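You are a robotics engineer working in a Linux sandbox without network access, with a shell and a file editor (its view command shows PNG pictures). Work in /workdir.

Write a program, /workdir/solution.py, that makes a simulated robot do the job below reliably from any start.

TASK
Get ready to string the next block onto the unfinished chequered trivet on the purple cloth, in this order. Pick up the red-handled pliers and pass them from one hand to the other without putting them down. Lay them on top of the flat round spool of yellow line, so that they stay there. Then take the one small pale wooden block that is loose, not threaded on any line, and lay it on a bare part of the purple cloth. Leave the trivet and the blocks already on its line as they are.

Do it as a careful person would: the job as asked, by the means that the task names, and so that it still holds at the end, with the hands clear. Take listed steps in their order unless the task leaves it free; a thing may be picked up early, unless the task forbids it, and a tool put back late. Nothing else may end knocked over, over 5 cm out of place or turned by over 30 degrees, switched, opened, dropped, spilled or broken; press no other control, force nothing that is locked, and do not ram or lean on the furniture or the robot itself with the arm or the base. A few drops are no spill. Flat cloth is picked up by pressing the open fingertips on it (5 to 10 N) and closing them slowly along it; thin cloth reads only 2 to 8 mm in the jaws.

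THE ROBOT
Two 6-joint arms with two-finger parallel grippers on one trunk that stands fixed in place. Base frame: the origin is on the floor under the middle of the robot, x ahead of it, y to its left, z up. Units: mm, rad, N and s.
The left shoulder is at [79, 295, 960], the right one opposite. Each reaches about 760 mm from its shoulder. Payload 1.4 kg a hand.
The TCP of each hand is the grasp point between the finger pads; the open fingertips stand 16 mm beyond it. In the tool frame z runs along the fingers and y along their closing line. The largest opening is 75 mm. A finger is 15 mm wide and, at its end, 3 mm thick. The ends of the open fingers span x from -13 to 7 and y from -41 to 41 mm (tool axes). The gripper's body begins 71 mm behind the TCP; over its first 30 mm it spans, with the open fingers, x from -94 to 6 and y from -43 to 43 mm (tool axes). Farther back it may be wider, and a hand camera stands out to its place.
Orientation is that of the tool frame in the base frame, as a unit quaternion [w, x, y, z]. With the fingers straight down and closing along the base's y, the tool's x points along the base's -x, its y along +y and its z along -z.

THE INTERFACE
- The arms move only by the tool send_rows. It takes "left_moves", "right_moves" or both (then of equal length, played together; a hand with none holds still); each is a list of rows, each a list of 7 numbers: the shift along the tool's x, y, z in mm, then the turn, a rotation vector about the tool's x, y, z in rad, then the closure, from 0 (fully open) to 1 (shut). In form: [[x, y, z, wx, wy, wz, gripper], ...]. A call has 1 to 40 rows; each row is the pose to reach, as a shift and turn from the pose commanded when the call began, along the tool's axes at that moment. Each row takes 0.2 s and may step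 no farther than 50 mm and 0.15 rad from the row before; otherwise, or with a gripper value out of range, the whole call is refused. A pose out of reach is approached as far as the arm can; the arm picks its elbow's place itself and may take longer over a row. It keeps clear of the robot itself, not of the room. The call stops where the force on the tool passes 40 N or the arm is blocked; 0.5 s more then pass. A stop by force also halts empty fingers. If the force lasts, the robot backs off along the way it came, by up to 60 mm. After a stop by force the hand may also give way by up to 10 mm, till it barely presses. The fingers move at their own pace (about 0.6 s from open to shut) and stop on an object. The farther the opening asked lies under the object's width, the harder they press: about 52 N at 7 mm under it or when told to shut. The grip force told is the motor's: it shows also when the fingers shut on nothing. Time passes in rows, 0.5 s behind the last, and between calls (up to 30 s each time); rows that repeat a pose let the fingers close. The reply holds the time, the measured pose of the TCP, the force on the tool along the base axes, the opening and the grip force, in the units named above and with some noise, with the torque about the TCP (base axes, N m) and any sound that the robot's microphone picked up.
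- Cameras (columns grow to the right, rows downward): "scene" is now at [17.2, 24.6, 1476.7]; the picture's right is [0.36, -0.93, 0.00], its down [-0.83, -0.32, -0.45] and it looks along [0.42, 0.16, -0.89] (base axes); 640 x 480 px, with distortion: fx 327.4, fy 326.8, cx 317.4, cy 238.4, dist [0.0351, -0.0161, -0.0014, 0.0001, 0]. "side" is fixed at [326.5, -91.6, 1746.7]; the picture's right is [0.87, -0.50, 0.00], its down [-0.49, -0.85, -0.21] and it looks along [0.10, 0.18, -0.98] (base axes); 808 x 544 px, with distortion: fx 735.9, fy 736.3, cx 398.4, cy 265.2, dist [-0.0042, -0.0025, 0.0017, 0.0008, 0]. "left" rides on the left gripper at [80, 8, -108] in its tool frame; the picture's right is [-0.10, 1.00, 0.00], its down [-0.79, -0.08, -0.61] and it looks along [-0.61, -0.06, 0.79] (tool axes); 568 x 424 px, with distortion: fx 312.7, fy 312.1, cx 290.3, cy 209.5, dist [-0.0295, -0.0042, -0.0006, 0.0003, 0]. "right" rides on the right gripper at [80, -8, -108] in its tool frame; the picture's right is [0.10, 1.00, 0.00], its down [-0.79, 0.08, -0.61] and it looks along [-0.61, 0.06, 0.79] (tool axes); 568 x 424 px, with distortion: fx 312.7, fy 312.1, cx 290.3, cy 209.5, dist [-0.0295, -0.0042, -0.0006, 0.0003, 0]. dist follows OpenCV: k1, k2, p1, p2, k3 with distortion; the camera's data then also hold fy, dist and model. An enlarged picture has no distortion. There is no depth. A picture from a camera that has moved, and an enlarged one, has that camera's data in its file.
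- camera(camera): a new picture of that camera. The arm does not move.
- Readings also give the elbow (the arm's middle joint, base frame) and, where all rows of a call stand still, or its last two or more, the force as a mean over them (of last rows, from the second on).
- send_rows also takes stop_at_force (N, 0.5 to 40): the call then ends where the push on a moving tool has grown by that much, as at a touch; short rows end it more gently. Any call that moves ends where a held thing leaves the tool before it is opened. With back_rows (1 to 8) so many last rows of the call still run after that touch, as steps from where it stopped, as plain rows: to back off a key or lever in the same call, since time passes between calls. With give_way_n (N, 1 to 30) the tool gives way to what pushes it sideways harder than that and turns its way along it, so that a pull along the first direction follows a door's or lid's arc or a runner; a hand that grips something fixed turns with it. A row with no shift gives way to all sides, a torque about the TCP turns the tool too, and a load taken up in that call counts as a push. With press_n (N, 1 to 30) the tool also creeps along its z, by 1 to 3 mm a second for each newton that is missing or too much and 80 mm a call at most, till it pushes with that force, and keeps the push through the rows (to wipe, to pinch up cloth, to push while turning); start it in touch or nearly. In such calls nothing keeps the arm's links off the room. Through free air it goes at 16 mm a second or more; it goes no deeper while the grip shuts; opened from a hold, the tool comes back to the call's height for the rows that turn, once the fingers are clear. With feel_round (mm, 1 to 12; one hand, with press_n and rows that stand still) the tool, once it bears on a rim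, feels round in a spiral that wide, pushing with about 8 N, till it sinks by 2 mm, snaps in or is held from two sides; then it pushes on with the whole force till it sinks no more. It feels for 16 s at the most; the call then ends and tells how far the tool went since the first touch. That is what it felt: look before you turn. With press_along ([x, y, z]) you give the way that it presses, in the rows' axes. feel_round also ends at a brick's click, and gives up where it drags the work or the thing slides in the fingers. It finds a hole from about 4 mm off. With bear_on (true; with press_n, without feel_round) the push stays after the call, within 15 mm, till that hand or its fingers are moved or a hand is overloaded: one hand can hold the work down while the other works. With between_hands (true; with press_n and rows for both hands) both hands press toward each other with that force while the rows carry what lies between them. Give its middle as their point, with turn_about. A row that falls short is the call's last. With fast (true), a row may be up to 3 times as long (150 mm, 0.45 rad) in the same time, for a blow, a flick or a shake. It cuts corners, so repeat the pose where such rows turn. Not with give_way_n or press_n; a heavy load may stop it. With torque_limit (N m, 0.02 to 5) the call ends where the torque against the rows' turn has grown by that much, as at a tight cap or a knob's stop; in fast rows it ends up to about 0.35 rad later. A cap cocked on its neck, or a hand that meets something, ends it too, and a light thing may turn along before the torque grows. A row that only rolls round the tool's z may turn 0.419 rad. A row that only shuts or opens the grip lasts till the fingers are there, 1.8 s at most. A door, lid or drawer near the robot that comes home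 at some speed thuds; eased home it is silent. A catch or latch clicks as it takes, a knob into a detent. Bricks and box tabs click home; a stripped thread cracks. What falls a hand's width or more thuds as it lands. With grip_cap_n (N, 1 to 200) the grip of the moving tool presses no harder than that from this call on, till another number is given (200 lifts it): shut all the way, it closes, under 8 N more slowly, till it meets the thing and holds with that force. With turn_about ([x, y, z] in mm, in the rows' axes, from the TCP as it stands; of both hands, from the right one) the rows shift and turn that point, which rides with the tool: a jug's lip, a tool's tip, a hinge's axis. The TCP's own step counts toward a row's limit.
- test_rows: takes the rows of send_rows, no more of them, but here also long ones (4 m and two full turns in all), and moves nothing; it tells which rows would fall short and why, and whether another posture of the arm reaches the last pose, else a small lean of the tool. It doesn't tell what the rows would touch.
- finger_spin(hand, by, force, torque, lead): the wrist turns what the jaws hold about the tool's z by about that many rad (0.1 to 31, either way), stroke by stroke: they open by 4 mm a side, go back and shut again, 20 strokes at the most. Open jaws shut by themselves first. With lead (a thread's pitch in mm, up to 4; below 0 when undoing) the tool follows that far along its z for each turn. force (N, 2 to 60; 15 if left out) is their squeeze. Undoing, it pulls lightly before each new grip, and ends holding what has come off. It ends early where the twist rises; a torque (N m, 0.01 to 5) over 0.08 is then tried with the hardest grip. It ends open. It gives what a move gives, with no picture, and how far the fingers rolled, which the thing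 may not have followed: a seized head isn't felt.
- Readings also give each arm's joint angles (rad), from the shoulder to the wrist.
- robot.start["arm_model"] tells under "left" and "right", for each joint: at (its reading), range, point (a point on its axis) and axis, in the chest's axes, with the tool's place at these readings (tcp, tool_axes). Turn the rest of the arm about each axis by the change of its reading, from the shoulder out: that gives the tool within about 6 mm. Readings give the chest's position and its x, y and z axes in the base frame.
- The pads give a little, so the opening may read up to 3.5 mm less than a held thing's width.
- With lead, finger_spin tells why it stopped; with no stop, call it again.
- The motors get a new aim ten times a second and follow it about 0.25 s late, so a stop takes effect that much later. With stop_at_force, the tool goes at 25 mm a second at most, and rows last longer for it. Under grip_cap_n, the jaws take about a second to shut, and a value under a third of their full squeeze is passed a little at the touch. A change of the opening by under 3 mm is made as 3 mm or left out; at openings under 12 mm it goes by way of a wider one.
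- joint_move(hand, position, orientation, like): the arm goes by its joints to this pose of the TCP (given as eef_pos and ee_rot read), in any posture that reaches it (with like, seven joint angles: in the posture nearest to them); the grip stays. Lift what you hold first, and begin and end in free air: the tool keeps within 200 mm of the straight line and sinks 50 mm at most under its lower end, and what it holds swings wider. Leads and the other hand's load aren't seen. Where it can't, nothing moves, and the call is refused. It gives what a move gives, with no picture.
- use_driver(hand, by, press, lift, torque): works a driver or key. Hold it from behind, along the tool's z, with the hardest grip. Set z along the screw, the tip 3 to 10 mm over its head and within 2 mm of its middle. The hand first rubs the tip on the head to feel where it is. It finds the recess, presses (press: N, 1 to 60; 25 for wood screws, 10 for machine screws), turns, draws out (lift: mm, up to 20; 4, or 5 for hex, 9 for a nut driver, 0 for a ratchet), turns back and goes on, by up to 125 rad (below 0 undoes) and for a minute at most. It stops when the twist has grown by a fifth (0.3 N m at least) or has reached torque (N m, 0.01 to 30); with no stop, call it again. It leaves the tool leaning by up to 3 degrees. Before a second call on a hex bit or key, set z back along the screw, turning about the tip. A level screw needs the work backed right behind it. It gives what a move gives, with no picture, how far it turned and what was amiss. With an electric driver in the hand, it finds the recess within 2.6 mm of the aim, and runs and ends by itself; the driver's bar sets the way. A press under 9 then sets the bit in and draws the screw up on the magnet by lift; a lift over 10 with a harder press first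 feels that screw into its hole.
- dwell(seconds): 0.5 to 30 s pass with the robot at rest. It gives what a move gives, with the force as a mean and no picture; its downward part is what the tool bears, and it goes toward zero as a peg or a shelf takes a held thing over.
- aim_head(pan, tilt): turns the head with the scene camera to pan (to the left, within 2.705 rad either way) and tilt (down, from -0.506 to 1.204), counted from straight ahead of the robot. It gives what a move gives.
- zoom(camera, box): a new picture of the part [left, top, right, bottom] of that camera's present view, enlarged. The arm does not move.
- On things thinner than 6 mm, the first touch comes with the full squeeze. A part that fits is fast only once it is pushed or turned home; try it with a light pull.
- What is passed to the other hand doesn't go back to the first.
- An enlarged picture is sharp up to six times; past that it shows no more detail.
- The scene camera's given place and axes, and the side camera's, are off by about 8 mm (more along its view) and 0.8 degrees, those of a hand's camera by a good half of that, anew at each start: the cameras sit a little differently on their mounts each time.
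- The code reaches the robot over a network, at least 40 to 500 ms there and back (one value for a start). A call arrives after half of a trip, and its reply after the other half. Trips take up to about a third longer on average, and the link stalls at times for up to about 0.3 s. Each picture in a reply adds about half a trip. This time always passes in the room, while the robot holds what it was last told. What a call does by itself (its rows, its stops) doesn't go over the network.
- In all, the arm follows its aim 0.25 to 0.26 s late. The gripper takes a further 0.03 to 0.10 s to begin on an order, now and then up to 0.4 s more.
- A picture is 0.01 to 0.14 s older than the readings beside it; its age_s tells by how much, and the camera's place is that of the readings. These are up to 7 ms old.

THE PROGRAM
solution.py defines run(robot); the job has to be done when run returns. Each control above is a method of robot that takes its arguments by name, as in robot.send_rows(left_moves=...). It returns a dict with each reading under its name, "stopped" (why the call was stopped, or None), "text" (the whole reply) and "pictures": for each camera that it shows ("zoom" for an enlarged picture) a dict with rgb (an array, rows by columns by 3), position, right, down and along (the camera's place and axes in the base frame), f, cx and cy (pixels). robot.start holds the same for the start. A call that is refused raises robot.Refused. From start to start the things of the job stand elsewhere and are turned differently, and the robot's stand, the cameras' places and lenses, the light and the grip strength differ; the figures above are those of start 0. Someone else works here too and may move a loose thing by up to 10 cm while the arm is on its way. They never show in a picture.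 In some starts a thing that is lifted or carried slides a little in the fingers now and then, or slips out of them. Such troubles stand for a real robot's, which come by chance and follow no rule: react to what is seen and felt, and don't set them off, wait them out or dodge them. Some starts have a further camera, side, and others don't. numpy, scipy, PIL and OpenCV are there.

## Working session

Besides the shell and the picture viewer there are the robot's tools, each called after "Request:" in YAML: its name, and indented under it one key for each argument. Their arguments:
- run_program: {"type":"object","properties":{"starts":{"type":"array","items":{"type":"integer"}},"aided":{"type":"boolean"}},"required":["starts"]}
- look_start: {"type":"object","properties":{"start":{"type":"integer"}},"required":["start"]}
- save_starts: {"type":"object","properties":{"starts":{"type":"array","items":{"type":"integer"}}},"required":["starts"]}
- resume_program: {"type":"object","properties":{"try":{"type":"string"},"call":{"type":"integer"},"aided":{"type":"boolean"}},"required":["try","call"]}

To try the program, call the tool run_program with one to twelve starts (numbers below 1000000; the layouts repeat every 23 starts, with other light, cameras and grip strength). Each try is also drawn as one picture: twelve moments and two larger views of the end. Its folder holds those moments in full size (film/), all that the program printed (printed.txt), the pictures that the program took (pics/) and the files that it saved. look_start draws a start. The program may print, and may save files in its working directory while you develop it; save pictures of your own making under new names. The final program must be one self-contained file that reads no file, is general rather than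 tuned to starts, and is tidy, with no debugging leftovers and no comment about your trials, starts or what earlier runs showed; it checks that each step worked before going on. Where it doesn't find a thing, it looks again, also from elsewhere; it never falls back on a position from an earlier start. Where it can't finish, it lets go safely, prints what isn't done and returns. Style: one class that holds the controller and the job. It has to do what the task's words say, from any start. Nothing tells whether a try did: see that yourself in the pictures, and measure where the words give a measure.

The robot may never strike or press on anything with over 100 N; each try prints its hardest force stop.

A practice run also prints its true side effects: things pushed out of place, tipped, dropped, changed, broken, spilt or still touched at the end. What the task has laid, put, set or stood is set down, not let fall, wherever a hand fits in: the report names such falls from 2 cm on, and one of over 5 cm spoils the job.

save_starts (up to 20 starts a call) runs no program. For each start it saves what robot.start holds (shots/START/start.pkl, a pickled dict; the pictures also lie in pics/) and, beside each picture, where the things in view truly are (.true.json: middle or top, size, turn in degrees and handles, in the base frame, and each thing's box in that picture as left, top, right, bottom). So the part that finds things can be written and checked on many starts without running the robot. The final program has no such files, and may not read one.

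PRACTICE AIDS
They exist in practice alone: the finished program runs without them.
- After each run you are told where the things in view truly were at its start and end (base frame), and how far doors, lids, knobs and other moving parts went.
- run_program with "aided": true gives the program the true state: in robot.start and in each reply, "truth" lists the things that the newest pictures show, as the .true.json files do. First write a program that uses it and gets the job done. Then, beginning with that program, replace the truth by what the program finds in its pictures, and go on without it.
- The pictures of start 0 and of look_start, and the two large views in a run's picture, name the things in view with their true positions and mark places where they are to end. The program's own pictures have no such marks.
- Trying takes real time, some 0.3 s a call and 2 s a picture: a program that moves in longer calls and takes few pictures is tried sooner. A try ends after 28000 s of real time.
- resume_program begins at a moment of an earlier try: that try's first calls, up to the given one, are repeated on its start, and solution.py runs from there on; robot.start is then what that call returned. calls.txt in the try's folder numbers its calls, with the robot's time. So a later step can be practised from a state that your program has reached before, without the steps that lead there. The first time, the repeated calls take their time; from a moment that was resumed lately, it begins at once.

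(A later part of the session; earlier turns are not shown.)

```bash
cd /workdir; cat dev/parts/f_job.py
```

```text
    # ------------------------------------------------------------------------------------------ taking and laying

    def holder(self, name):
        return next((hand for hand in SIDE if self.held[hand] and self.held[hand][0] == name), None)

    def come_down(self, hand, name, planner):
        """Lands a hand as the planner has it for a thing or a place, looking afresh at each stage.

        Gives the plan that was followed, or None with the hand up again.
        """
        self.park(OTHER[hand])
        sighted = False
        for _ in range(7):
            planned_for, held = self.places[name], self.held[hand]
            plan = cost, goal, opening, *_ = planner(hand, planned_for)
            if cost == np.inf:
                break
            if not held and opening != self.asked[hand]:
                self.grip(hand, opening)
            hover, (position, axes) = backed_off(goal, HOVER), self.pose(hand)
            if not sighted or np.linalg.norm(hover[0] - position) > 45 or angle_between(hover[1], axes) > 0.35:
                sighted = self.travel(hand, hover) and self.sight(hand, name)
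            elif self.descend(hand, name, goal):
                return plan
            else:
                sighted = self.rise(hand) and self.places[name] and self.sight(hand, name)
            if not sighted or bool(held) != bool(self.held[hand]):
                break
        self.rise(hand)
        return None

    def descend(self, hand, name, planned):
        """Goes down in stages, following the thing, till the hand bears lightly.  False if the plan no longer holds."""
        planned_for, held = self.places[name], self.held[hand]
        relative, goal = compose(inverse(planned_for), planned), planned
        for distance in (40, 18, -PRESS):
            aim = backed_off(goal, distance) if distance > 0 else (goal[0] + distance * UP, goal[1])
            if not (self.line(hand, aim, 8 if distance > 20 else 4, learn=distance > 0) and self.sight(hand, name)):
                return False
            place = self.places[name]
            goal = compose(place, relative)[0] if name == "pliers" else planned[0] + place[0] - planned_for[0], planned[1]
            if (level_distance(goal[0], planned[0]) > 14 or (name != "spool" and angle_between(place[1], planned_for[1]) > 0.3)
                    or (held and not self.holds_as(hand, held))):
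                return False
        miss = self.pose(hand)[0] - goal[0]
        return np.linalg.norm(miss[:2]) < 9 and miss[2] < (12 if held else 6)

    def holds_as(self, hand, held):
        """Whether the hand still holds its load about as it did."""
        return bool(self.held[hand]) and np.abs(span_of(self.held[hand]) - span_of(held)).max() < 12

    def pick_up(self, hand, name, planner, force):
        if not self.come_down(hand, name, planner):
            return False
        position, axes = compose(inverse(self.pose(hand)), self.places[name])
        wide = self.asked[hand]
        self.grip(hand, 0, force)
        if self.opening(hand) < {"pliers": 18, "block": 3}[name]:
            self.grip(hand, wide)
            self.rise(hand)
            return False
        self.held[hand] = name, (position - [0, placed((position, axes), HULLS[name]).mean(0)[1], 0], axes)
        self.note(name, None)
        self.rise(hand)
        if self.held[hand]:
            self.look(hand)
        return bool(self.held[hand])

    def put_down(self, hand, place):
        """Sets what the hand holds down on a place and draws back.  Gives the pose that it was left in, or None."""
        plan = self.come_down(hand, place, self.laying)
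        if not plan:
            return None
        position, axes = self.pose(hand)
        pose = compose((position, axes), self.held[hand][1])
        self.line(hand, (position + EASE * UP, axes), pace=4, learn=False, start=(position - PRESS * UP, axes))
        self.held[hand] = None
        self.grip(hand, plan[2])
        self.line(hand, backed_off((position, axes), 12), pace=4)
        self.grip(hand, plan[2] + 12)
        self.rise(hand)
        return pose

    def hand_over(self, giver, taker):
        """The taker comes up to the pliers from their far face, by its own camera, and the giver lets go."""
        self.grip(taker, FULL_OPENING)
        grip = self.taking(taker, pads_on(self.held[giver][1])[0])[1]
        if not self.travel(giver, self.meeting(giver, taker, grip)):
            return False
        if self.held[giver]:
            self.check_grip(giver, self.hand_picture(giver))
        if not self.held[giver]:
            return False
        pliers = compose(compose(self.pose(giver), self.held[giver][1]), TURNED_OVER)
        pivot = pads_on(self.held[giver][1]) * [1, -1, -1]
        if not self.travel(taker, compose(pliers, backed_off(grip, STAND_OFF))):
            return False
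        spread, taken = np.repeat([15, 0.1], 3), False
        for distance in (60, 28, 0, 0, 0, 0):
            seen, match, _ = fit_held_pliers(self.hand_picture(taker), compose(inverse(self.pose(taker)), pliers),
                                             spread, pivot)[0]
            if match < 0.58 or not self.held[giver]:
                break
            pliers, spread = compose(self.pose(taker), seen), np.repeat([5, 0.04], 3)
            if (np.abs(inverse(seen)[0] - grip[0]) < [6, 4, 3]).all():
                self.grip(taker, 0)
                taken = self.opening(taker) > (20 if grip[0][0] > 30 else 43)
                break
            if not self.line(taker, compose(pliers, backed_off(grip, distance)), pace=6):
                break
        leaving = giver if taken else taker
        if taken:
            face = compose(self.pose(giver), self.held[giver][1]) if self.held[giver] else compose(pliers, TURNED_OVER)
            self.held[taker], self.held[giver], self.taker = ("pliers", seen), None, taker
        else:
            face = pliers
        self.grip(leaving, FULL_OPENING)
        self.line(leaving, compose(face, backed_off(compose(inverse(face), self.pose(leaving)), HOVER)), pace=7)
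        if taken and self.held[taker]:
            self.check_grip(taker, self.hand_picture(taker))
        return taken

    def pull_block(self):
        """Slides a block that is too far for a grasp nearer."""
        hand = min(SIDE, key=lambda side: self.block_pull(side, self.places["block"])[0])
        plan = self.come_down(hand, "block", self.block_pull)
        if not plan:
            return False
        (position, axes), way, block = self.pose(hand), plan[3], self.places["block"]
        pressed = position - 1.5 * PRESS * UP
        self.line(hand, (pressed + way, axes), pace=4, learn=False, start=(pressed, axes))
        self.rise(hand)
        picture = self.look(hand)
        self.note("block", find_thing(picture, "block", self.where("block") & within(block[0] + way / 2, 110)))
        return bool(self.places["block"])

    def hand_for_block(self):
        """The hand that is to take the block, once it has been brought within easy reach; None if it is lost."""
        for pulls in range(5):
            cost, hand = min((self.block_grasp(side, self.places["block"])[0], side) for side in SIDE)
            if cost < 4.5 + 3 * pulls or not self.pull_block():
                break
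        return hand if self.places["block"] else None

    # ------------------------------------------------------------------------------------------ the job

    def pass_pliers(self):
        giver = self.holder("pliers")
        if not giver:
            if not (self.locate("spool", SIDE) and self.locate("pliers", SIDE)):
                return
            if self.places["block"] and level_distance(self.places["block"][0], self.places["spool"][0]) < 160:
                self.hand_for_block()       # once on the spool, the pliers would be in the way of sliding it
            giver = min(SIDE, key=lambda hand: self.pliers_grasp(hand, self.places["pliers"])[0]
                        + min(self.taking(OTHER[hand], 50)[0], 100))
            if not self.pick_up(giver, "pliers", self.pliers_grasp, 200):
                return
        if not self.hand_over(giver, OTHER[giver]) and not self.held[giver]:
            self.park(OTHER[giver])

    def lay_pliers(self):
        hand = self.taker
        if not self.locate("spool", [hand]):
            return
        if not (self.held[hand] or self.locate("pliers", [hand]) and self.pick_up(hand, "pliers", self.pliers_grasp, 200)):
            return
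        left_as = self.put_down(hand, "spool")
        if left_as:
            level = lying(*left_as[0][:2], yaw_of(left_as), self.places["spool"][0][2] + PLIERS_HALF_HEIGHT)
            pliers = track_thing(self.look(hand), "pliers", level, 8)
            self.laid["pliers"] = bool(pliers) and self.off_centre(pliers) < WELL_LAID
            self.note("pliers", pliers)
            self.survey()

    def lay_block(self):
        hand = self.holder("block")
        if not hand:
            if not self.locate("block", SIDE):
                return
            hand = self.hand_for_block()
            if not (hand and self.pick_up(hand, "block", self.block_grasp, 25)):
                return
        left_as = self.put_down(hand, "cloth")
        if left_as:
            block = track_thing(self.look(hand), "block", lying(*left_as[0][:2], yaw_of(left_as), TABLE + 6), 6)
            self.survey()
            block = self.places["block"] or block
            self.laid["block"] = self.laid["pliers"] and bool(block) and on_map(self.bare, block[0])

    def let_go(self):
        """Sets down whatever a hand still holds on the freest part of the table near it."""
        grid = level_grid(MAP_ORIGIN, MAP_CELL, MAP_SHAPE, TABLE)
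        for hand in SIDE:
            for reach in (430, 560):
                if self.held[hand]:
                    merit = np.minimum(self.free, 100) - np.abs(level_distance(grid, arm_base(hand)) - reach)
                    self.places["table"] = grid[np.unravel_index(merit.argmax(), MAP_SHAPE)], np.eye(3)
                    self.put_down(hand, "table")

    def steps_left(self):
        steps = [(self.taker, self.pass_pliers, "pass the pliers from one hand to the other"),
                 (self.laid["pliers"], self.lay_pliers, "lay the pliers on the spool"),
                 (self.laid["block"], self.lay_block, "lay the loose block on the cloth")]
        return [(step, words) for done, step, words in steps if not done]

    def work(self):
        for hand in SIDE:
            self.hand_picture(hand)
        tries = {}
        while self.steps_left():
            step, words = self.steps_left()[0]
            tries[words] = tries.get(words, 0) + 1
            if tries[words] > TRIES:
                break
            try:
                step()
            except self.robot.Refused as refusal:
                print("A call was refused:", refusal)
        self.let_go()
        for hand in SIDE:
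            self.park(hand)
        for _, words in self.steps_left():
            print("Not done:", words)


def run(robot):
    Job(robot).work()
```

```bash
cd /workdir; cat dev/parts/a_geom.py dev/parts/b_cam.py
```

```text
"""Pass the pliers from hand to hand, lay them on the spool, then lay the loose block on the cloth.

Lengths are in mm and angles in rad.  A pose is a pair (position, axes); the geometric helpers
take whole arrays of poses, so that many candidates can be judged at once.
"""
import cv2
import numpy as np
from scipy.spatial.transform import Rotation

UP = np.array([0.0, 0.0, 1.0])
SIDE = {"left": 1, "right": -1}
OTHER = {"left": "right", "right": "left"}

# The robot.
UPPER_ARM, FOREARM, WRIST, HAND, TCP_OFFSET, ELBOW_BEND = 264.0, 252.2, 74.0, 166.3, 44.0, 0.2402
JOINT_LOW = np.array([-2.583, -1.536, 0.035, -1.536, 0.035, -2.059])
JOINT_HIGH = np.array([3.019, 2.059, 3.054, 1.536, 3.107, 2.059])
JOINT_PLAY = np.array([4, 12, 8, 4, 4, 5]) * 1e-3          # what friction holds each joint back by
JOINT_STIFFNESS = np.array([80, 80, 80, 12, 12, 12]) * 1e3   # N mm a rad
PLATE = np.array([[-70.0, -432.0, 830.0], [170.0, 432.0, 895.0]])   # the arms' mounting plate
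FULL_OPENING = 75.0
PADS = np.array([-1.0, 0.0, 9.0])                           # where the pads meet a low thing (tool frame)
HOVER = 70.0                                                # how far off a hand stops to look before it comes down
STAND_OFF = 100.0                                           # the same, before it takes something from the other hand
PRESS = 7.0                                                 # how far the soft arm is sent beyond a touch
EASE = 1.0                                                  # how far it then eases off, so that opening drags nothing
WELL_LAID = 25.0                                            # how far off the spool's middle the pliers may balance
TRIES = 6
PARKING = {"left": (np.array([130.0, 530, 960]), 1.27), "right": (np.array([290.0, -360, 960]), -0.25)}
SURVEY_SPOTS = np.array([[330, 400, 760.0], [620, 300, 760], [400, 0, 760], [680, -80, 760]])

# The things.
TABLE = 760.0
WEAVE = np.array([17.0, 14.87])                             # pitch of the table mat's tiles
BLOCK = np.array([25.0, 13.0, 8.0])
SPOOL_RADIUS, SPOOL_HEIGHT = 55.5, 22.0
HANDLE = np.array([[-82, 20.3, 6.5], [-60, 20.7, 6.7], [-40, 20.6, 6.9], [-25, 19.5, 7.1], [-10, 17.7, 7.6],
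                   [0, 15.8, 8.5], [6, 15, 9.3], [15, 14.2, 8.5]])   # along the pliers: place, offset, radius of a handle
HEAD = np.array([[40, 11.6, 0], [69.5, 12.7, 0], [87, 6.8, 0]])      # one side of the steel head
PLIERS_HALF_HEIGHT = 8.0
TURNED_OVER = np.zeros(3), np.diag([1.0, -1, -1])
CLUTTER_HEIGHT = 33.0
MAT_HUE = 11.0
MAP_ORIGIN, MAP_CELL, MAP_SHAPE = np.array([100.0, -600.0]), 1.5, (900, 600)


def unit(vectors):
    return vectors / np.maximum(np.linalg.norm(vectors, axis=-1, keepdims=True), 1e-9)


def dot(a, b):
    return np.sum(a * b, axis=-1)


def heading(angle):
    """The level unit vector at this angle from the base's x."""
    return np.stack([np.cos(angle), np.sin(angle), np.zeros_like(angle)], -1)


def turned(vectors):
    """Rotation matrices of rotation vectors."""
    vectors = np.asarray(vectors, float)
    return Rotation.from_rotvec(vectors.reshape(-1, 3)).as_matrix().reshape(vectors.shape + (3,))


def turn_of(axes):
    """Rotation vectors of rotation matrices."""
    return Rotation.from_matrix(axes.reshape(-1, 3, 3)).as_rotvec().reshape(axes.shape[:-1])


def placed(pose, points):
    """Points given in the frame of a pose, in the frame that the pose is given in."""
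    return pose[0][..., None, :] + points @ np.swapaxes(pose[1], -1, -2)


def compose(outer, inner):
    return outer[0] + dot(outer[1], inner[0][..., None, :]), outer[1] @ inner[1]


def inverse(pose):
    axes = np.swapaxes(pose[1], -1, -2)
    return -dot(axes, pose[0][..., None, :]), axes


def pointing_down(yaw, tilt=0.0):
    """Tool axes with level jaws, the camera on the side opposite to yaw and the fingers tilted towards yaw."""
    yaw, tilt = np.broadcast_arrays(np.asarray(yaw, float), np.asarray(tilt, float))
    z = np.sin(tilt)[..., None] * heading(yaw) - np.cos(tilt)[..., None] * UP
    y = heading(yaw + np.pi / 2)
    return np.stack([np.cross(y, z), y, z], -1)


def arm_base(hand):
    return np.array([60.0, 300.0 * SIDE[hand], 960.0])


def forward(hand, q):
    """The tool's pose and the places of shoulder, elbow, wrist and hand joint at these joint angles."""
    side = SIDE[hand]
    out = heading(-side * q[..., 0])

    def link(pitch):
        return np.sin(pitch)[..., None] * out + np.cos(pitch)[..., None] * UP

    pitch = q[..., 1] + q[..., 2] + q[..., 3]
    shoulder = arm_base(hand) + 20 * out
    elbow = shoulder + UPPER_ARM * link(q[..., 1])
    wrist = elbow + FOREARM * link(q[..., 1] + q[..., 2] - ELBOW_BEND)
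    knuckle = wrist + WRIST * link(pitch)
    swing, roll = side * (q[..., 4:5] - np.pi / 2), -side * q[..., 5:6]
    z = np.cos(swing) * link(pitch) + np.sin(swing) * np.cross(UP, out)
    unrolled = link(pitch + np.pi / 2)
    x = np.cos(roll) * unrolled + np.sin(roll) * np.cross(z, unrolled)
    pose = knuckle + HAND * z + TCP_OFFSET * x, np.stack([x, np.cross(z, x), z], -1)
    return pose, (shoulder, elbow, wrist, knuckle)


def solve_arm(hand, pose):
    """Joint angles for a tool pose, and the room left to the arm's limits in mm (below 0: out of reach)."""
    side = SIDE[hand]
    x, z = pose[1][..., 0], pose[1][..., 2]
    knuckle = pose[0] - TCP_OFFSET * x - HAND * z - arm_base(hand)
    azimuth = np.arctan2(knuckle[..., 1], knuckle[..., 0])
    out = heading(azimuth)
    swing = np.arcsin(np.clip(dot(z, np.cross(UP, out)), -1, 1))
    pitch = np.arctan2(dot(z, out), z[..., 2]) % (2 * np.pi)
    ahead, above = dot(knuckle, out) - 20 - WRIST * np.sin(pitch), knuckle[..., 2] - WRIST * np.cos(pitch)
    span = np.hypot(ahead, above)
    bend = np.arccos(np.clip((span ** 2 - UPPER_ARM ** 2 - FOREARM ** 2) / (2 * UPPER_ARM * FOREARM), -1, 1))
    lean = np.arctan2(ahead, above) - np.arctan2(FOREARM * np.sin(bend), UPPER_ARM + FOREARM * np.cos(bend))
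    unrolled = np.cos(pitch)[..., None] * out - np.sin(pitch)[..., None] * UP
    roll = np.arctan2(dot(x, np.cross(z, unrolled)), dot(x, unrolled))
    elbow = bend + ELBOW_BEND
    q = np.stack([-side * azimuth, lean, elbow, pitch - lean - elbow, np.pi / 2 + side * swing, -side * roll], -1)
    return q, np.minimum(UPPER_ARM + FOREARM - span, joint_room(q))


def joint_room(q):
    """How far the joints are from their ends, as the way of a point 100 mm from the axis."""
    return 100 * np.minimum(q - JOINT_LOW, JOINT_HIGH - q).min(-1)


def sag(hand, q, weight):
    """How far a weight at the TCP (N) deflects each joint."""
    height = forward(hand, q)[0][0][..., 2:]
    nudged = forward(hand, q[..., None, :] + 1e-3 * np.eye(6))[0][0][..., 2]
    return -weight * (nudged - height) / 1e-3 / JOINT_STIFFNESS


def play(hand, q):
    """What friction holds each joint back by; the shoulder's grows as the arm reaches out."""
    shoulder, _, _, knuckle = forward(hand, q)[1]
    return JOINT_PLAY * [1, np.linalg.norm((knuckle - shoulder)[:2]) / 400, 1, 1, 1, 1]


def fingertips(opening):
    return np.array([[x, side * (opening / 2 + 1.5), 16.0] for side in (-1, 1) for x in (-8, 7)])


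def hand_hull(opening):
    """Points that span the gripper behind its fingertips, with its motor and camera (tool frame)."""
    finger = [(8, 17, -20), (9, 33, -55), (9, 33, -68), (-29, 7, -11), (-50, 10, -38), (-91, 10, -52)]
    points = [(x, side * (opening / 2 + y), z) for side in (-1, 1) for x, y, z in finger]
    points += [(x, y, z) for x in (-94, -44, 6) for y in (-43, 0, 43) for z in (-71, -100)]
    points += [(-44 + 34 * np.cos(a), 34 * np.sin(a), z) for a in np.arange(6) * np.pi / 3 for z in (-140, -185)]
    points += [(x, y, z) for y in (-22, 22) for x, z in ((103, -114), (84, -99), (90, -132))]
    return np.array(points + [(30, 0, -112), (57, 0, -112)], float)


def off_segment(points, start, end):
    """Distance of points from a segment."""
    start, along = start[..., None, :], (end - start)[..., None, :]
    share = np.clip(dot(points - start, along) / dot(along, along), 0, 1)
    return np.linalg.norm(points - start - share[..., None] * along, axis=-1)


def off_plate(points):
    """Distance of points from the mounting plate, below 0 inside it."""
    beyond = np.maximum(PLATE[0] - points, points - PLATE[1])
    return np.linalg.norm(np.maximum(beyond, 0), axis=-1) + np.minimum(beyond.max(-1), 0)


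def cells(points):
    """Column and row of the map's cells under these points."""
    return np.rint((points[..., :2] - MAP_ORIGIN) / MAP_CELL).astype(np.int32)


def on_map(layer, points):
    """A map layer's values under these points."""
    cell = cells(points)
    return layer[np.clip(cell[..., 1], 0, MAP_SHAPE[0] - 1), np.clip(cell[..., 0], 0, MAP_SHAPE[1] - 1)]


def level_distance(a, b):
    return np.linalg.norm((a - b)[..., :2], axis=-1)


def within(point, radius):
    """The map's cells near a point."""
    return level_distance(level_grid(MAP_ORIGIN, MAP_CELL, MAP_SHAPE, TABLE), point) < radius


def angle_between(axes, other):
    return np.arccos(np.clip((np.sum(axes * other, axis=(-1, -2)) - 1) / 2, -1, 1))


def short_of(value, wanted):
    return np.maximum(wanted - value, 0)


def grid_of(*values):
    """Every combination of the values, one flat array for each."""
    return [a.ravel() for a in np.meshgrid(*values)]


def cheapest(costs, poses):
    """The least cost and its pose."""
    i = np.argmin(costs)
    return costs[i], (poses[0][i], poses[1][i])


def minimise(cost, start, spread, rounds=12, count=200):
    """Cross-entropy search.  cost takes an array of candidates; gives the best one and its cost."""
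    random = np.random.default_rng(0)
    best = mean = np.asarray(start, float)
    covariance = np.diag(np.square(np.broadcast_to(spread, best.shape)) + 1e-12)
    for _ in range(rounds):
        steps = random.standard_normal((count, len(best))) @ np.linalg.cholesky(covariance).T
        candidates = np.vstack([best, mean + steps])
        costs = cost(candidates)
        elite = candidates[np.argsort(costs)[:count // 8]]
        covariance = 0.25 * covariance + 0.75 * (elite - mean).T @ (elite - mean) / len(elite)
        best, mean = elite[0], elite.mean(0)
    return best, costs.min()


def yaw_of(pose):
    return np.arctan2(pose[1][..., 1, 0], pose[1][..., 0, 0])


def lying(x, y, yaw, height):
    """Level poses."""
    return np.stack(np.broadcast_arrays(x, y, height), -1).astype(float), turned(np.asarray(yaw)[..., None] * UP)


def standing(spot, axes, opening, height):
    """Tool poses with the pads over a spot and the lowest fingertip at a height."""
    position = spot - axes @ PADS
    position[..., 2] = height - (axes[..., 2, :] @ fingertips(opening).T).min(-1)
    return position, axes


def backed_off(pose, distance):
    """A tool pose drawn back, half upward and half along the fingers."""
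    position = pose[0] + np.asarray(distance)[..., None] * unit(UP - pose[1][..., 2])
    return position, np.broadcast_to(pose[1], position.shape + (3,))


# ---------------------------------------------------------------------------------------------- pictures

def project(picture, points):
    """Pixel places of points; those behind the camera come out far outside the picture."""
    position, axes = picture["pose"]
    local = (points - position) @ axes
    depth = np.maximum(local[..., 2], 1e-3)
    x, y = local[..., 0] / depth, local[..., 1] / depth
    k1, k2, p1, p2, k3 = picture.get("dist", np.zeros(5))
    r2 = np.minimum(x * x + y * y, 2.0)
    radial = 1 + r2 * (k1 + r2 * (k2 + r2 * k3))
    x, y = (x * radial + 2 * p1 * x * y + p2 * (r2 + 2 * x * x), y * radial + p1 * (r2 + 2 * y * y) + 2 * p2 * x * y)
    pixels = np.stack([picture["cx"] + picture["f"] * x, picture["cy"] + picture.get("fy", picture["f"]) * y], -1)
    return np.clip(pixels, -2e4, 2e4).astype(np.float32)


def sample(picture, layer, points, outside=0.0):
    """Values of a layer of the picture where it shows a 2-D array of points."""
    return cv2.remap(layer.astype(np.float32, copy=False), project(picture, points), None, cv2.INTER_LINEAR,
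                     borderValue=outside)


def level_grid(corner, cell, shape, height):
    rows, columns = np.indices(shape)
    return np.stack([corner[0] + cell * columns, corner[1] + cell * rows, np.full(shape, height)], -1)


def blur(layer, sigma):
    return cv2.GaussianBlur(layer.astype(np.float32), (0, 0), sigma)


def grown(mask, radius):
    """A mask grown (or, below 0, shrunk) by so many cells."""
    disc = cv2.getStructuringElement(cv2.MORPH_ELLIPSE, (2 * abs(radius) + 1,) * 2)
    return (cv2.dilate if radius > 0 else cv2.erode)(mask.astype(np.uint8), disc) > 0


def reddish(rgb):
    """Where a picture has the red-brown of the table mat."""
    r, g, b = np.moveaxis(cv2.blur(rgb.astype(np.float32), (9, 9)), -1, 0)
    return (r > 1.3 * g) & (r > 1.3 * b) & (b < 1.2 * g + 3) & (r > 18)


def offset_pose(pose, offset):
    """A pose shifted by offset[:3] and turned about its own position by offset[3:]."""
    return pose[0] + offset[:3], turned(offset[3:]) @ pose[1]


def weave_offset(picture, reading, mat_yaw, guess):
    """How the hand truly stands against its reading: the offset under which the mat's weave looks regular.

    The picture's pose is that in the tool frame.  The view is laid onto the table; the phase of the weave's
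    two waves must then be the same everywhere, and its drift gives the error in turn and height.
    """
    cell, size, stride = 1.5, 300, 8
    waves = 2 * np.pi * heading(mat_yaw + np.array([0, np.pi / 2])) / WEAVE[:, None]
    mat = grown(reddish(picture["rgb"]), -2)
    brightness = np.log(picture["rgb"].sum(2) + 20.0)
    prior = np.diag(1 / np.array([6.0, 0.035, 0.035, 0.035]) ** 2)
    offset = guess.copy()
    for spacings in ((1,), (1, 3), (2, 6), (2, 6)):
        tool = offset_pose(reading, offset)
        view = dict(picture, pose=compose(tool, picture["pose"]))
        eye, along = view["pose"][0], view["pose"][1][:, 2]
        height = max(eye[2] - TABLE, 1.0)
        centre = eye[:2] + along[:2] * min(0.7 * height / max(-along[2], 1e-3), 150)
        grid = level_grid(centre - cell * size / 2, cell, (size, size), TABLE)
        depth = (grid - eye) @ along
        seen = ((sample(view, mat, grid) > 0.5) & (depth > 5) & (depth ** 2 < 4 * height * view["f"])).astype(float)
        texture = sample(view, brightness, grid)
        texture = (texture - blur(texture * seen, 5) / (blur(seen, 5) + 1e-4)) * seen
        texture = np.clip(texture / np.sqrt(blur(texture ** 2, 8) / (blur(seen, 8) + 1e-3) + 1e-5), -3, 3)
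        covered = blur(seen, 7)[::stride, ::stride] > 0.6
        rays, levers = grid[::stride, ::stride] - eye, grid[::stride, ::stride] - tool[0]
        moves = [np.broadcast_to(UP, rays.shape)] + [np.cross(axis, levers) for axis in np.eye(3)]
        slides = np.stack([move - rays * move[..., 2:] / rays[..., 2:] for move in moves], -1)
        slopes, drifts = [], []
        for wave in waves:
            phase = grid @ wave
            local = (blur(texture * np.cos(phase), 7) - 1j * blur(texture * np.sin(phase), 7))[::stride, ::stride]
            local, slope = local * covered, wave @ slides
            for n in spacings:
                for a, b in ((np.s_[n:], np.s_[:-n]), (np.s_[:, n:], np.s_[:, :-n])):
                    drift = local[a] * local[b].conj()
                    clear = np.abs(drift) > 0.003
                    slopes.append((slope[a] - slope[b])[clear])
                    drifts.append(drift[clear])
        slopes, drifts = np.concatenate(slopes), np.concatenate(drifts)
        if len(drifts) < 50:
            return guess
        strength, drifts = np.abs(drifts) / np.abs(drifts).mean(), np.angle(drifts)
        weights, scatter = strength, 0.5
        for _ in range(6):
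            weighted = slopes.T * weights / (4 * scatter) ** 2
            step = np.linalg.solve(weighted @ slopes + prior, weighted @ drifts + prior @ (guess - offset)[2:])
            misses = drifts - slopes @ step
            scatter = max(0.05, 1.5 * np.median(np.abs(misses)))
            weights = strength / (1 + (misses / (1.5 * scatter)) ** 2)
        offset[2:] += step
    return offset
```

```bash
cd /workdir; cat dev/parts/c_see.py
```

```text
def ramp(value, low, high):
    return np.clip((value - low) / (high - low), 0, 1)


def tints(rgb):
    """Hue in degrees, saturation and chroma."""
    r, g, b = np.moveaxis(blur(rgb, 0.9), -1, 0)
    top = np.maximum(r, np.maximum(g, b))
    chroma = top - np.minimum(r, np.minimum(g, b))
    return np.degrees(np.arctan2(np.sqrt(3) * (g - b), 2 * r - g - b)), chroma / (top + 6), chroma


def hue_of_mat(rgb, default):
    hue, saturation, chroma = tints(rgb)
    mat = reddish(rgb) & (saturation > 0.4) & (chroma > 20)
    return float(np.median(hue[mat])) if mat.mean() > 0.08 else default


def colour_layers(rgb, mat_hue):
    """For each stuff that matters, how much each pixel looks like it (0 to 1); hues count from the mat's."""
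    hue, saturation, chroma = tints(rgb)
    hue, lit = hue - mat_hue, ramp(chroma, 5, 14)
    cloth = ramp(hue, -20, -30) * ramp(hue, -85, -70) * ramp(saturation, 0.25, 0.4) * lit
    return {"handle": ramp(hue, -3, -6) * ramp(hue, -24, -17) * ramp(saturation, 0.35, 0.52) * lit,
            "steel": ramp(saturation, 0.45, 0.25),
            "wood": ramp(hue, 4.5, 9) * ramp(hue, 32, 24) * ramp(saturation, 0.12, 0.25) * lit,
            "line": ramp(hue, 20, 29) * ramp(hue, 70, 55) * ramp(saturation, 0.1, 0.25) * lit,
            "cloth": cloth,
            "not cloth": 1 - cloth,
            "mat": ramp(np.abs(hue), 13, 8) * ramp(saturation, 0.2, 0.35),
            "dull": -np.log(blur(rgb, 0.9).max(2) + 3 * chroma + 5) / 1.2}


def edge(layer, points, outward, radius=0.0, half_height=0.0):
    """Samples of a thing's outline: which layer it stands out in, and how its rim is rounded and how high."""
    points = np.asarray(points, float)
    return layer, points, np.broadcast_to(outward, points.shape), np.reshape(radius, (-1, 1)), half_height


def straight_edges(layer, corners, spacing, **rim):
    """The outline along level corners that go anticlockwise."""
    points, outward = [], []
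    for a, b in zip(corners, corners[1:]):
        count = max(round(np.linalg.norm(b - a) / spacing), 1)
        points += [a + (b - a) * (i + 0.5) / count for i in range(count)]
        outward += [unit(np.cross(b - a, UP))] * count
    return edge(layer, points, np.array(outward), **rim)


def pliers_outline():
    """Pliers with x towards the nose and the origin on the swell of the handles, near their balance point."""
    u = np.arange(-78, 13, 3.0)
    v, radius = (np.interp(u, HANDLE[:, 0], HANDLE[:, i]) for i in (1, 2))
    across = np.array([[0, d, 0] for d in (-3, -1, 1, 3)])
    parts = []
    for side in (-1, 1):
        parts += [edge("handle", np.stack([u, side * v, 0 * u], 1), [0, out, 0], radius) for out in (-1, 1)]
        parts += [edge("handle", HANDLE[0] * [1, side, 0] + across, [-1, 0, 0], 3, 2.3),
                  edge("handle", HANDLE[-1] * [1, side, 0] + across, [1, 0, 0], 0, 0.9)]
    return parts + [straight_edges("steel", np.vstack([HEAD * [1, -1, 1], HEAD[::-1]]), 3.5, half_height=3.6)]


def block_outlines(layer):
    """The block on its broad and on its narrow side, from where its middle is when it lies flat."""
    corners = np.array([[1, 1, 0], [-1, 1, 0], [-1, -1, 0], [1, -1, 0], [1, 1, 0]])
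    return [[straight_edges(layer, corners * [BLOCK[0] / 2 - 1, width / 2 - 1, 0] + (height - BLOCK[2]) / 2 * UP, 1.5,
                            radius=1, half_height=height / 2 - 1)] for width, height in (BLOCK[1:], BLOCK[:0:-1])]


def spool_outline():
    """The ring of line, from the middle of the spool's top."""
    out = heading(np.arange(48) * np.pi / 24)
    return [edge("line", 43 * out - 9 * UP, out, half_height=5.5), edge("line", 33.5 * out - 3 * UP, -out)]


def finger_outline():
    """The wide-open fingertips as the hand's camera sees them (tool frame)."""
    inner = [[x, 37.5, z] for x, z in ((-7, 10), (-14, 2.5), (-19, -5), (-24.5, -13.5), (-30, -22), (-35, -29.5))]
    outer = [[7.2, y, z] for y, z in ((40.1, 7.5), (41, 2.5), (42, -3.5), (43.1, -9.5), (44.5, -15.5), (47.4, -22.5))]
    parts = ((inner, [0, -1, 0]), (outer, [0, 1, 0]), ([[7.5, 39, 10.8]] * 4, [0.8, 0, 0.6]))
    return [edge("dull", np.multiply(points, [1, side, 1]), np.multiply(outward, [1, side, 1]))
            for side in (-1, 1) for points, outward in parts]


def across_outline(picture, outline, poses, steps):
    """For each pose: the outline's points, their outward directions, and their layers' values so many mm outward."""
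    found = []
    for layer, points, outward, radius, half_height in outline:
        points, outward = placed(poses, points), placed((0 * poses[0], poses[1]), outward)
        sight, top = unit(points - picture["pose"][0]), poses[1][:, None, :, 2]
        outward = unit(outward - dot(outward, sight)[..., None] * sight)
        points = points + radius * outward + half_height * np.tanh(20 * dot(outward, top))[..., None] * top
        values = [sample(picture, picture["layers"][layer], points + step * outward, np.nan) for step in steps]
        found.append((points, outward, np.stack(values, -1)))
    return [np.concatenate(parts, 1) for parts in zip(*found)]


def outline_match(picture, outline, poses, margin):
    """For each pose and point, how much more the stuff shows just inside the outline than outside; NaN if hidden."""
    return across_outline(picture, outline, poses, (-margin, margin))[2] @ [1, -1]


def edge_misses(picture, outline, pose, reach):
    """The outline's points, outward directions, how far outward the picture's edge lies, and how clear it is."""
    points, outward, values = (a[0] for a in across_outline(picture, outline, (pose[0][None], pose[1][None]),
                                                            np.linspace(-reach, reach, 15)))
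    values = np.where(np.isfinite(values.sum(1, keepdims=True)), values, 0)
    inside, outside = values[:, :2].mean(1), values[:, -2:].mean(1)
    share = (values.mean(1) - outside) / np.maximum(inside - outside, 0.1)
    return points, outward, reach * (2 * np.clip(share, 0, 1) - 1), ramp(inside - outside, 0.25, 0.7)


def fit_outline(picture, outline, guess, spread, margin=3.0):
    """Fits an outline to a picture near a guessed pose: a coarse search, then least squares on the edges.

    spread holds how far the guess may be off: shifts along and turns about the thing's own axes.  Gives the
    pose, how well the part of the outline that is in view matches (0 to 1), and the share that is in view.
    """
    def poses(steps):
        return compose(guess, ((steps * spread)[..., :3], turned((steps * spread)[..., 3:])))

    def cost(steps):
        return 0.01 * dot(steps, steps) - np.nan_to_num(outline_match(picture, outline, poses(steps), margin)).mean(1)

    best = minimise(cost, np.zeros(6), 1.0, rounds=8)[0]
    for reach in margin * np.array([1.5, 1.5, 1.2, 1, 0.8, 0.8]):
        position, axes = poses(best)
        points, outward, misses, clear = edge_misses(picture, outline, (position, axes), reach)
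        slopes = np.hstack([outward @ guess[1], np.cross(points - position, outward) @ guess[1]]) * spread
        slopes = np.hstack([slopes, np.ones((len(slopes), 1))])     # blur may swell or shrink the whole outline
        step = np.zeros(7)
        for _ in range(4):
            weighted = slopes.T * clear / (1 + ((misses - slopes @ step) / (0.25 * reach)) ** 2)
            step = np.linalg.solve(weighted @ slopes + np.eye(7), weighted @ misses - np.append(best, 0))
        best = best + step[:6]
    match = outline_match(picture, outline, poses(best[None]), 2.0)[0]
    seen = np.isfinite(match)
    return poses(best), match[seen].sum() / max(seen.sum(), 1), seen.mean()


def find_outline(picture, outline, anchors, height, where):
    """Finds a lying thing anywhere that the map layer `where` allows; gives what fit_outline gives.

    anchors are points of the thing that show its first layer: they are tried on the spots where that stands out.
    """
    grid = level_grid(MAP_ORIGIN, MAP_CELL, MAP_SHAPE, height)
    layer = np.nan_to_num(sample(picture, picture["layers"][outline[0][0]], grid))
    shown = (blur(layer, 3 / MAP_CELL) - blur(layer, 14 / MAP_CELL)) * where
    spots = []
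    while len(spots) < 40 and shown.max() > 0.15:
        row, column = np.unravel_index(shown.argmax(), MAP_SHAPE)
        spots.append(grid[row, column])
        cv2.circle(shown, (int(column), int(row)), round(9 / MAP_CELL), 0, -1)
    if not spots:
        return None, 0.0, 0.0
    spot, anchor, yaw = grid_of(range(len(spots)), range(len(anchors)), np.radians(np.arange(0, 360, 10)))
    axes = turned(yaw[:, None] * UP)
    positions = np.array(spots)[spot] - dot(axes, np.array(anchors, float)[anchor, None])
    coarse = [(part[0], part[1][::2], part[2][::2], part[3][::2], part[4]) for part in outline]
    scores = np.nan_to_num(outline_match(picture, coarse, (positions, axes), 4.0)).mean(1)
    fits = []
    for _ in range(3):
        i = scores.argmax()
        if scores[i] > -1:
            fits.append(fit_outline(picture, outline, (positions[i], axes[i]), [6, 6, 0, 0, 0, 0.17]))
        scores[np.linalg.norm(positions - positions[i], axis=1) < 15] = -1
    return max(fits, key=merit)


def merit(fit):
    return fit[1] * np.sqrt(fit[2])


def prism(sections, half_height):
    """Points that span a thing of these half widths along its x; the first and the last are its ends."""
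    points = [(x, side * y, z) for x, y in sections for side in (-1, 1) for z in (-half_height, half_height)]
    return np.array([(sections[0][0], 0, 0)] + points + [(sections[-1][0], 0, 0)], float)


# For each thing: its outlines, the height of its origin, where its colour shows, what spans it,
# the least match that counts as seeing it, and how much of it must be in view to judge.
OUTLINES = {"pliers": [pliers_outline()], "spool": [spool_outline()],
            "block": block_outlines("wood") + block_outlines("not cloth")}
ORIGIN_HEIGHT = {"pliers": PLIERS_HALF_HEIGHT, "spool": SPOOL_HEIGHT, "block": BLOCK[2] / 2}
ANCHORS = {"pliers": [(0, 16, 0), (0, -16, 0), (-35, 20, 0), (-35, -20, 0)], "spool": [(38, 0, 0)], "block": [(0, 0, 0)]}
HULLS = {"pliers": prism([(-85, 27), (-35, 28), (10, 24), (55, 13), (87, 7)], PLIERS_HALF_HEIGHT),
         "spool": SPOOL_RADIUS * heading(np.arange(24) * np.pi / 12),
         "block": prism([(-BLOCK[0] / 2, BLOCK[1] / 2), (BLOCK[0] / 2, BLOCK[1] / 2)], BLOCK[2] / 2)}
LEAST_MATCH = {"pliers": 0.45, "spool": 0.33, "block": 0.64}
LEAST_SHARE = {"pliers": 0.25, "spool": 0.2, "block": 0.5}
WEIGHTS = {"pliers": 2.5, "block": 0.0}
SLANTS = {"pliers": 0.1, "block": 0.2}
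BALANCE = {"pliers": np.array([8.0, 0, 0]), "block": np.zeros(3)}


def span_of(held):
    """Points that span what a hand holds, in the tool frame."""
    return placed(held[1], HULLS[held[0]]) if held else np.zeros((0, 3))


def pieces_of(held):
    """What a hand holds, as convex pieces in the tool frame."""
    if held[0] != "pliers":
        return [span_of(held)]
    knots = [[(u, side * (v + y), z) for y, z in ((-r, 0), (r, 0), (0, -r), (0, r))] for side in (-1, 1) for u, v, r in HANDLE]
    pieces = [a + b for a, b in zip(knots, knots[1:]) if a[0][0] < b[0][0]]
    return [placed(held[1], np.array(piece)) for piece in pieces + [prism([(15, 19), (87, 9)], 5)]]


def find_thing(picture, name, where, support=TABLE):
    """The pose of a thing that lies on something of this height, or None."""
    fit = max((find_outline(picture, outline, ANCHORS[name], support + ORIGIN_HEIGHT[name], where)
               for outline in OUTLINES[name]), key=merit)
    return fit[0] if merit(fit) > LEAST_MATCH[name] else None


def fit_held_pliers(picture, guess, spread, pivot):
    """Fits pliers that are in the air.  Where that matches badly, they are also tried slid, and swung about a pivot."""
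    fits = [fit_outline(picture, OUTLINES["pliers"][0], guess, spread)]
    if fits[0][1] < 0.85:
        for slide, swing in zip(*grid_of([-22, 0, 22], [-0.3, 0, 0.3])):
            axes = turned([0, swing, 0])
            moved = compose(guess, (pivot - axes @ (pivot + [slide, 0, 0]), axes))
            fits.append(fit_outline(picture, OUTLINES["pliers"][0], moved, [10, spread[1], 10, 0.1, 0.1, 0.1], 4.0))
    return sorted(fits, key=lambda fit: -fit[1] * fit[2] ** 0.15)


def pads_on(pose):
    """Where the pads are in the frame of a thing whose pose in the tool frame is given."""
    return placed(inverse(pose), PADS[None])[0]


def share_in_view(picture, name, pose):
    return np.isfinite(outline_match(picture, OUTLINES[name][0], (pose[0][None], pose[1][None]), 2.0)).mean()


def shows_colour(picture, name, pose):
    """Whether a thing's colour shows inside its outline, however unclear its edges are."""
    inside = across_outline(picture, OUTLINES[name][0], (pose[0][None], pose[1][None]), [-3.0])[2]
    return np.nansum(inside) > {"pliers": 0.7, "spool": 0.18, "block": 0.35}[name] * np.isfinite(inside).sum()


def track_thing(picture, name, expected, leeway):
    """The pose of a thing that lies about where expected, or None."""
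    spread = [leeway, leeway, 0, 0, 0, {"pliers": 0.1, "spool": 0, "block": 0.2}[name]]
    pose, match, share = max((fit_outline(picture, outline, expected, spread) for outline in OUTLINES[name]), key=merit)
    return pose if match > 0.5 and share > 0.5 * LEAST_SHARE[name] else None


def track_cloth(picture, bare, expected):
    """Where a picture shows the expected spot of the cloth, by laying the map's bare cloth over it; or None."""
    reach, search = 60, 24
    grid = level_grid(expected[0][:2] - MAP_CELL * (reach + search), MAP_CELL, (2 * (reach + search) + 1,) * 2,
                      expected[0][2])
    purple = sample(picture, picture["layers"]["cloth"], grid, np.nan)[search:-search, search:-search]
    scores = cv2.matchTemplate(on_map(bare, grid).astype(np.float32), np.nan_to_num(2 * purple - 1), cv2.TM_CCORR)
    if scores.max() < max(0.35 * np.nansum(purple), 300):
        return None
    row, column = np.unravel_index(scores.argmax(), scores.shape)
    return expected[0] - MAP_CELL * np.array([column - search, row - search, 0]), expected[1]


def covered(shape, pieces):
    """A mask of the convex hulls of these sets of pixels."""
    mask = np.zeros(shape, np.uint8)
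    for pixels in pieces:
        cv2.fillConvexPoly(mask, cv2.convexHull(pixels.astype(np.int32)), 1)
    return mask > 0


def footprint(name, pose):
    return covered(MAP_SHAPE, [cells(placed(pose, HULLS[name]))])


def hidden(picture, pieces):
    """A picture whose layers are unknown behind these convex pieces."""
    mask = grown(covered(picture["rgb"].shape[:2], [project(picture, piece) for piece in pieces]), 3)
    return dict(picture, layers={name: np.where(mask, np.float32(np.nan), layer)
                                 for name, layer in picture["layers"].items()})


def gripper_pieces(opening):
    """What a hand's camera sees of its own gripper, as convex pieces in the tool frame."""
    tip = [(-8, 0, 16), (7, 0, 16), (7, 3, 16), (-8, 3, 16)]
    waist = [(-36, 0, -20), (8, 0, -20), (8, 16, -20), (-36, 10, -20)]
    root = [(-50, 0, -38), (-91, 0, -52), (-91, 10, -52), (9, 0, -55), (9, 34, -50), (9, 34, -70)]
    pieces = [(np.array(piece) + [0, opening / 2, 0]) * [1, side, 1]
              for side in (-1, 1) for piece in (tip + waist, waist + root)]
    return pieces + [np.array([(x, y, z) for x in (-94, 8) for y in (-55, 55) for z in (-56, -85)])]


def plan_view(pictures):
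    """Pictures from one place, joined into one that looks straight down and lies on the map's cells."""
    grid = level_grid(MAP_ORIGIN, MAP_CELL, MAP_SHAPE, TABLE)
    rgb = np.zeros(MAP_SHAPE + (3,), np.float32)
    for picture in pictures:
        colours = sample(picture, picture["rgb"], grid, (np.nan,) * 3)
        rgb = np.where(np.isfinite(colours), colours, rgb)
    eye = pictures[0]["pose"][0]
    cx, cy = (eye[:2] - MAP_ORIGIN) / MAP_CELL
    return {"rgb": rgb, "pose": (eye, np.diag([1.0, 1, -1])), "f": (eye[2] - TABLE) / MAP_CELL, "cx": cx, "cy": cy}


def weave_yaw(plan, mat):
    """The direction of the mat's longer pitch, from the two peaks in the spectrum of a plan view."""
    size = 1024
    brightness = np.log(plan["rgb"].sum(2) + 20)
    texture = np.clip(brightness - blur(brightness, 5), -0.3, 0.3) * blur(grown(mat, -8), 4)
    power = blur(np.abs(np.fft.fftshift(np.fft.fft2(texture, (size, size)))) ** 2, 1.5)
    yaws = np.radians(np.arange(0, 180, 0.2))
    peaks = size / 2 + heading(yaws + [[0], [np.pi / 2]]) * size * MAP_CELL / WEAVE[:, None, None]
    strength = cv2.remap(power, *np.moveaxis(peaks[..., :2], -1, 0).astype(np.float32), cv2.INTER_LINEAR)
    return yaws[strength.prod(0).argmax()]


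def largest(mask):
    """The largest connected part of a mask."""
    _, labels, stats, _ = cv2.connectedComponentsWithStats(mask.astype(np.uint8), connectivity=4)
    return labels == 1 + stats[1:, cv2.CC_STAT_AREA].argmax() if len(stats) > 1 else mask


def filled(mask, convex=False):
    """A mask with its holes filled, or with each part's convex hull filled."""
    contours = cv2.findContours(mask.astype(np.uint8), cv2.RETR_EXTERNAL, cv2.CHAIN_APPROX_SIMPLE)[0]
    contours = [cv2.convexHull(contour) for contour in contours] if convex else contours
    return cv2.drawContours(np.zeros(mask.shape, np.uint8), contours, -1, 1, -1) > 0


def distance_from(mask):
    """For each map cell, the distance to the mask in mm."""
    return cv2.distanceTransform((~mask).astype(np.uint8), cv2.DIST_L2, 5) * MAP_CELL
```

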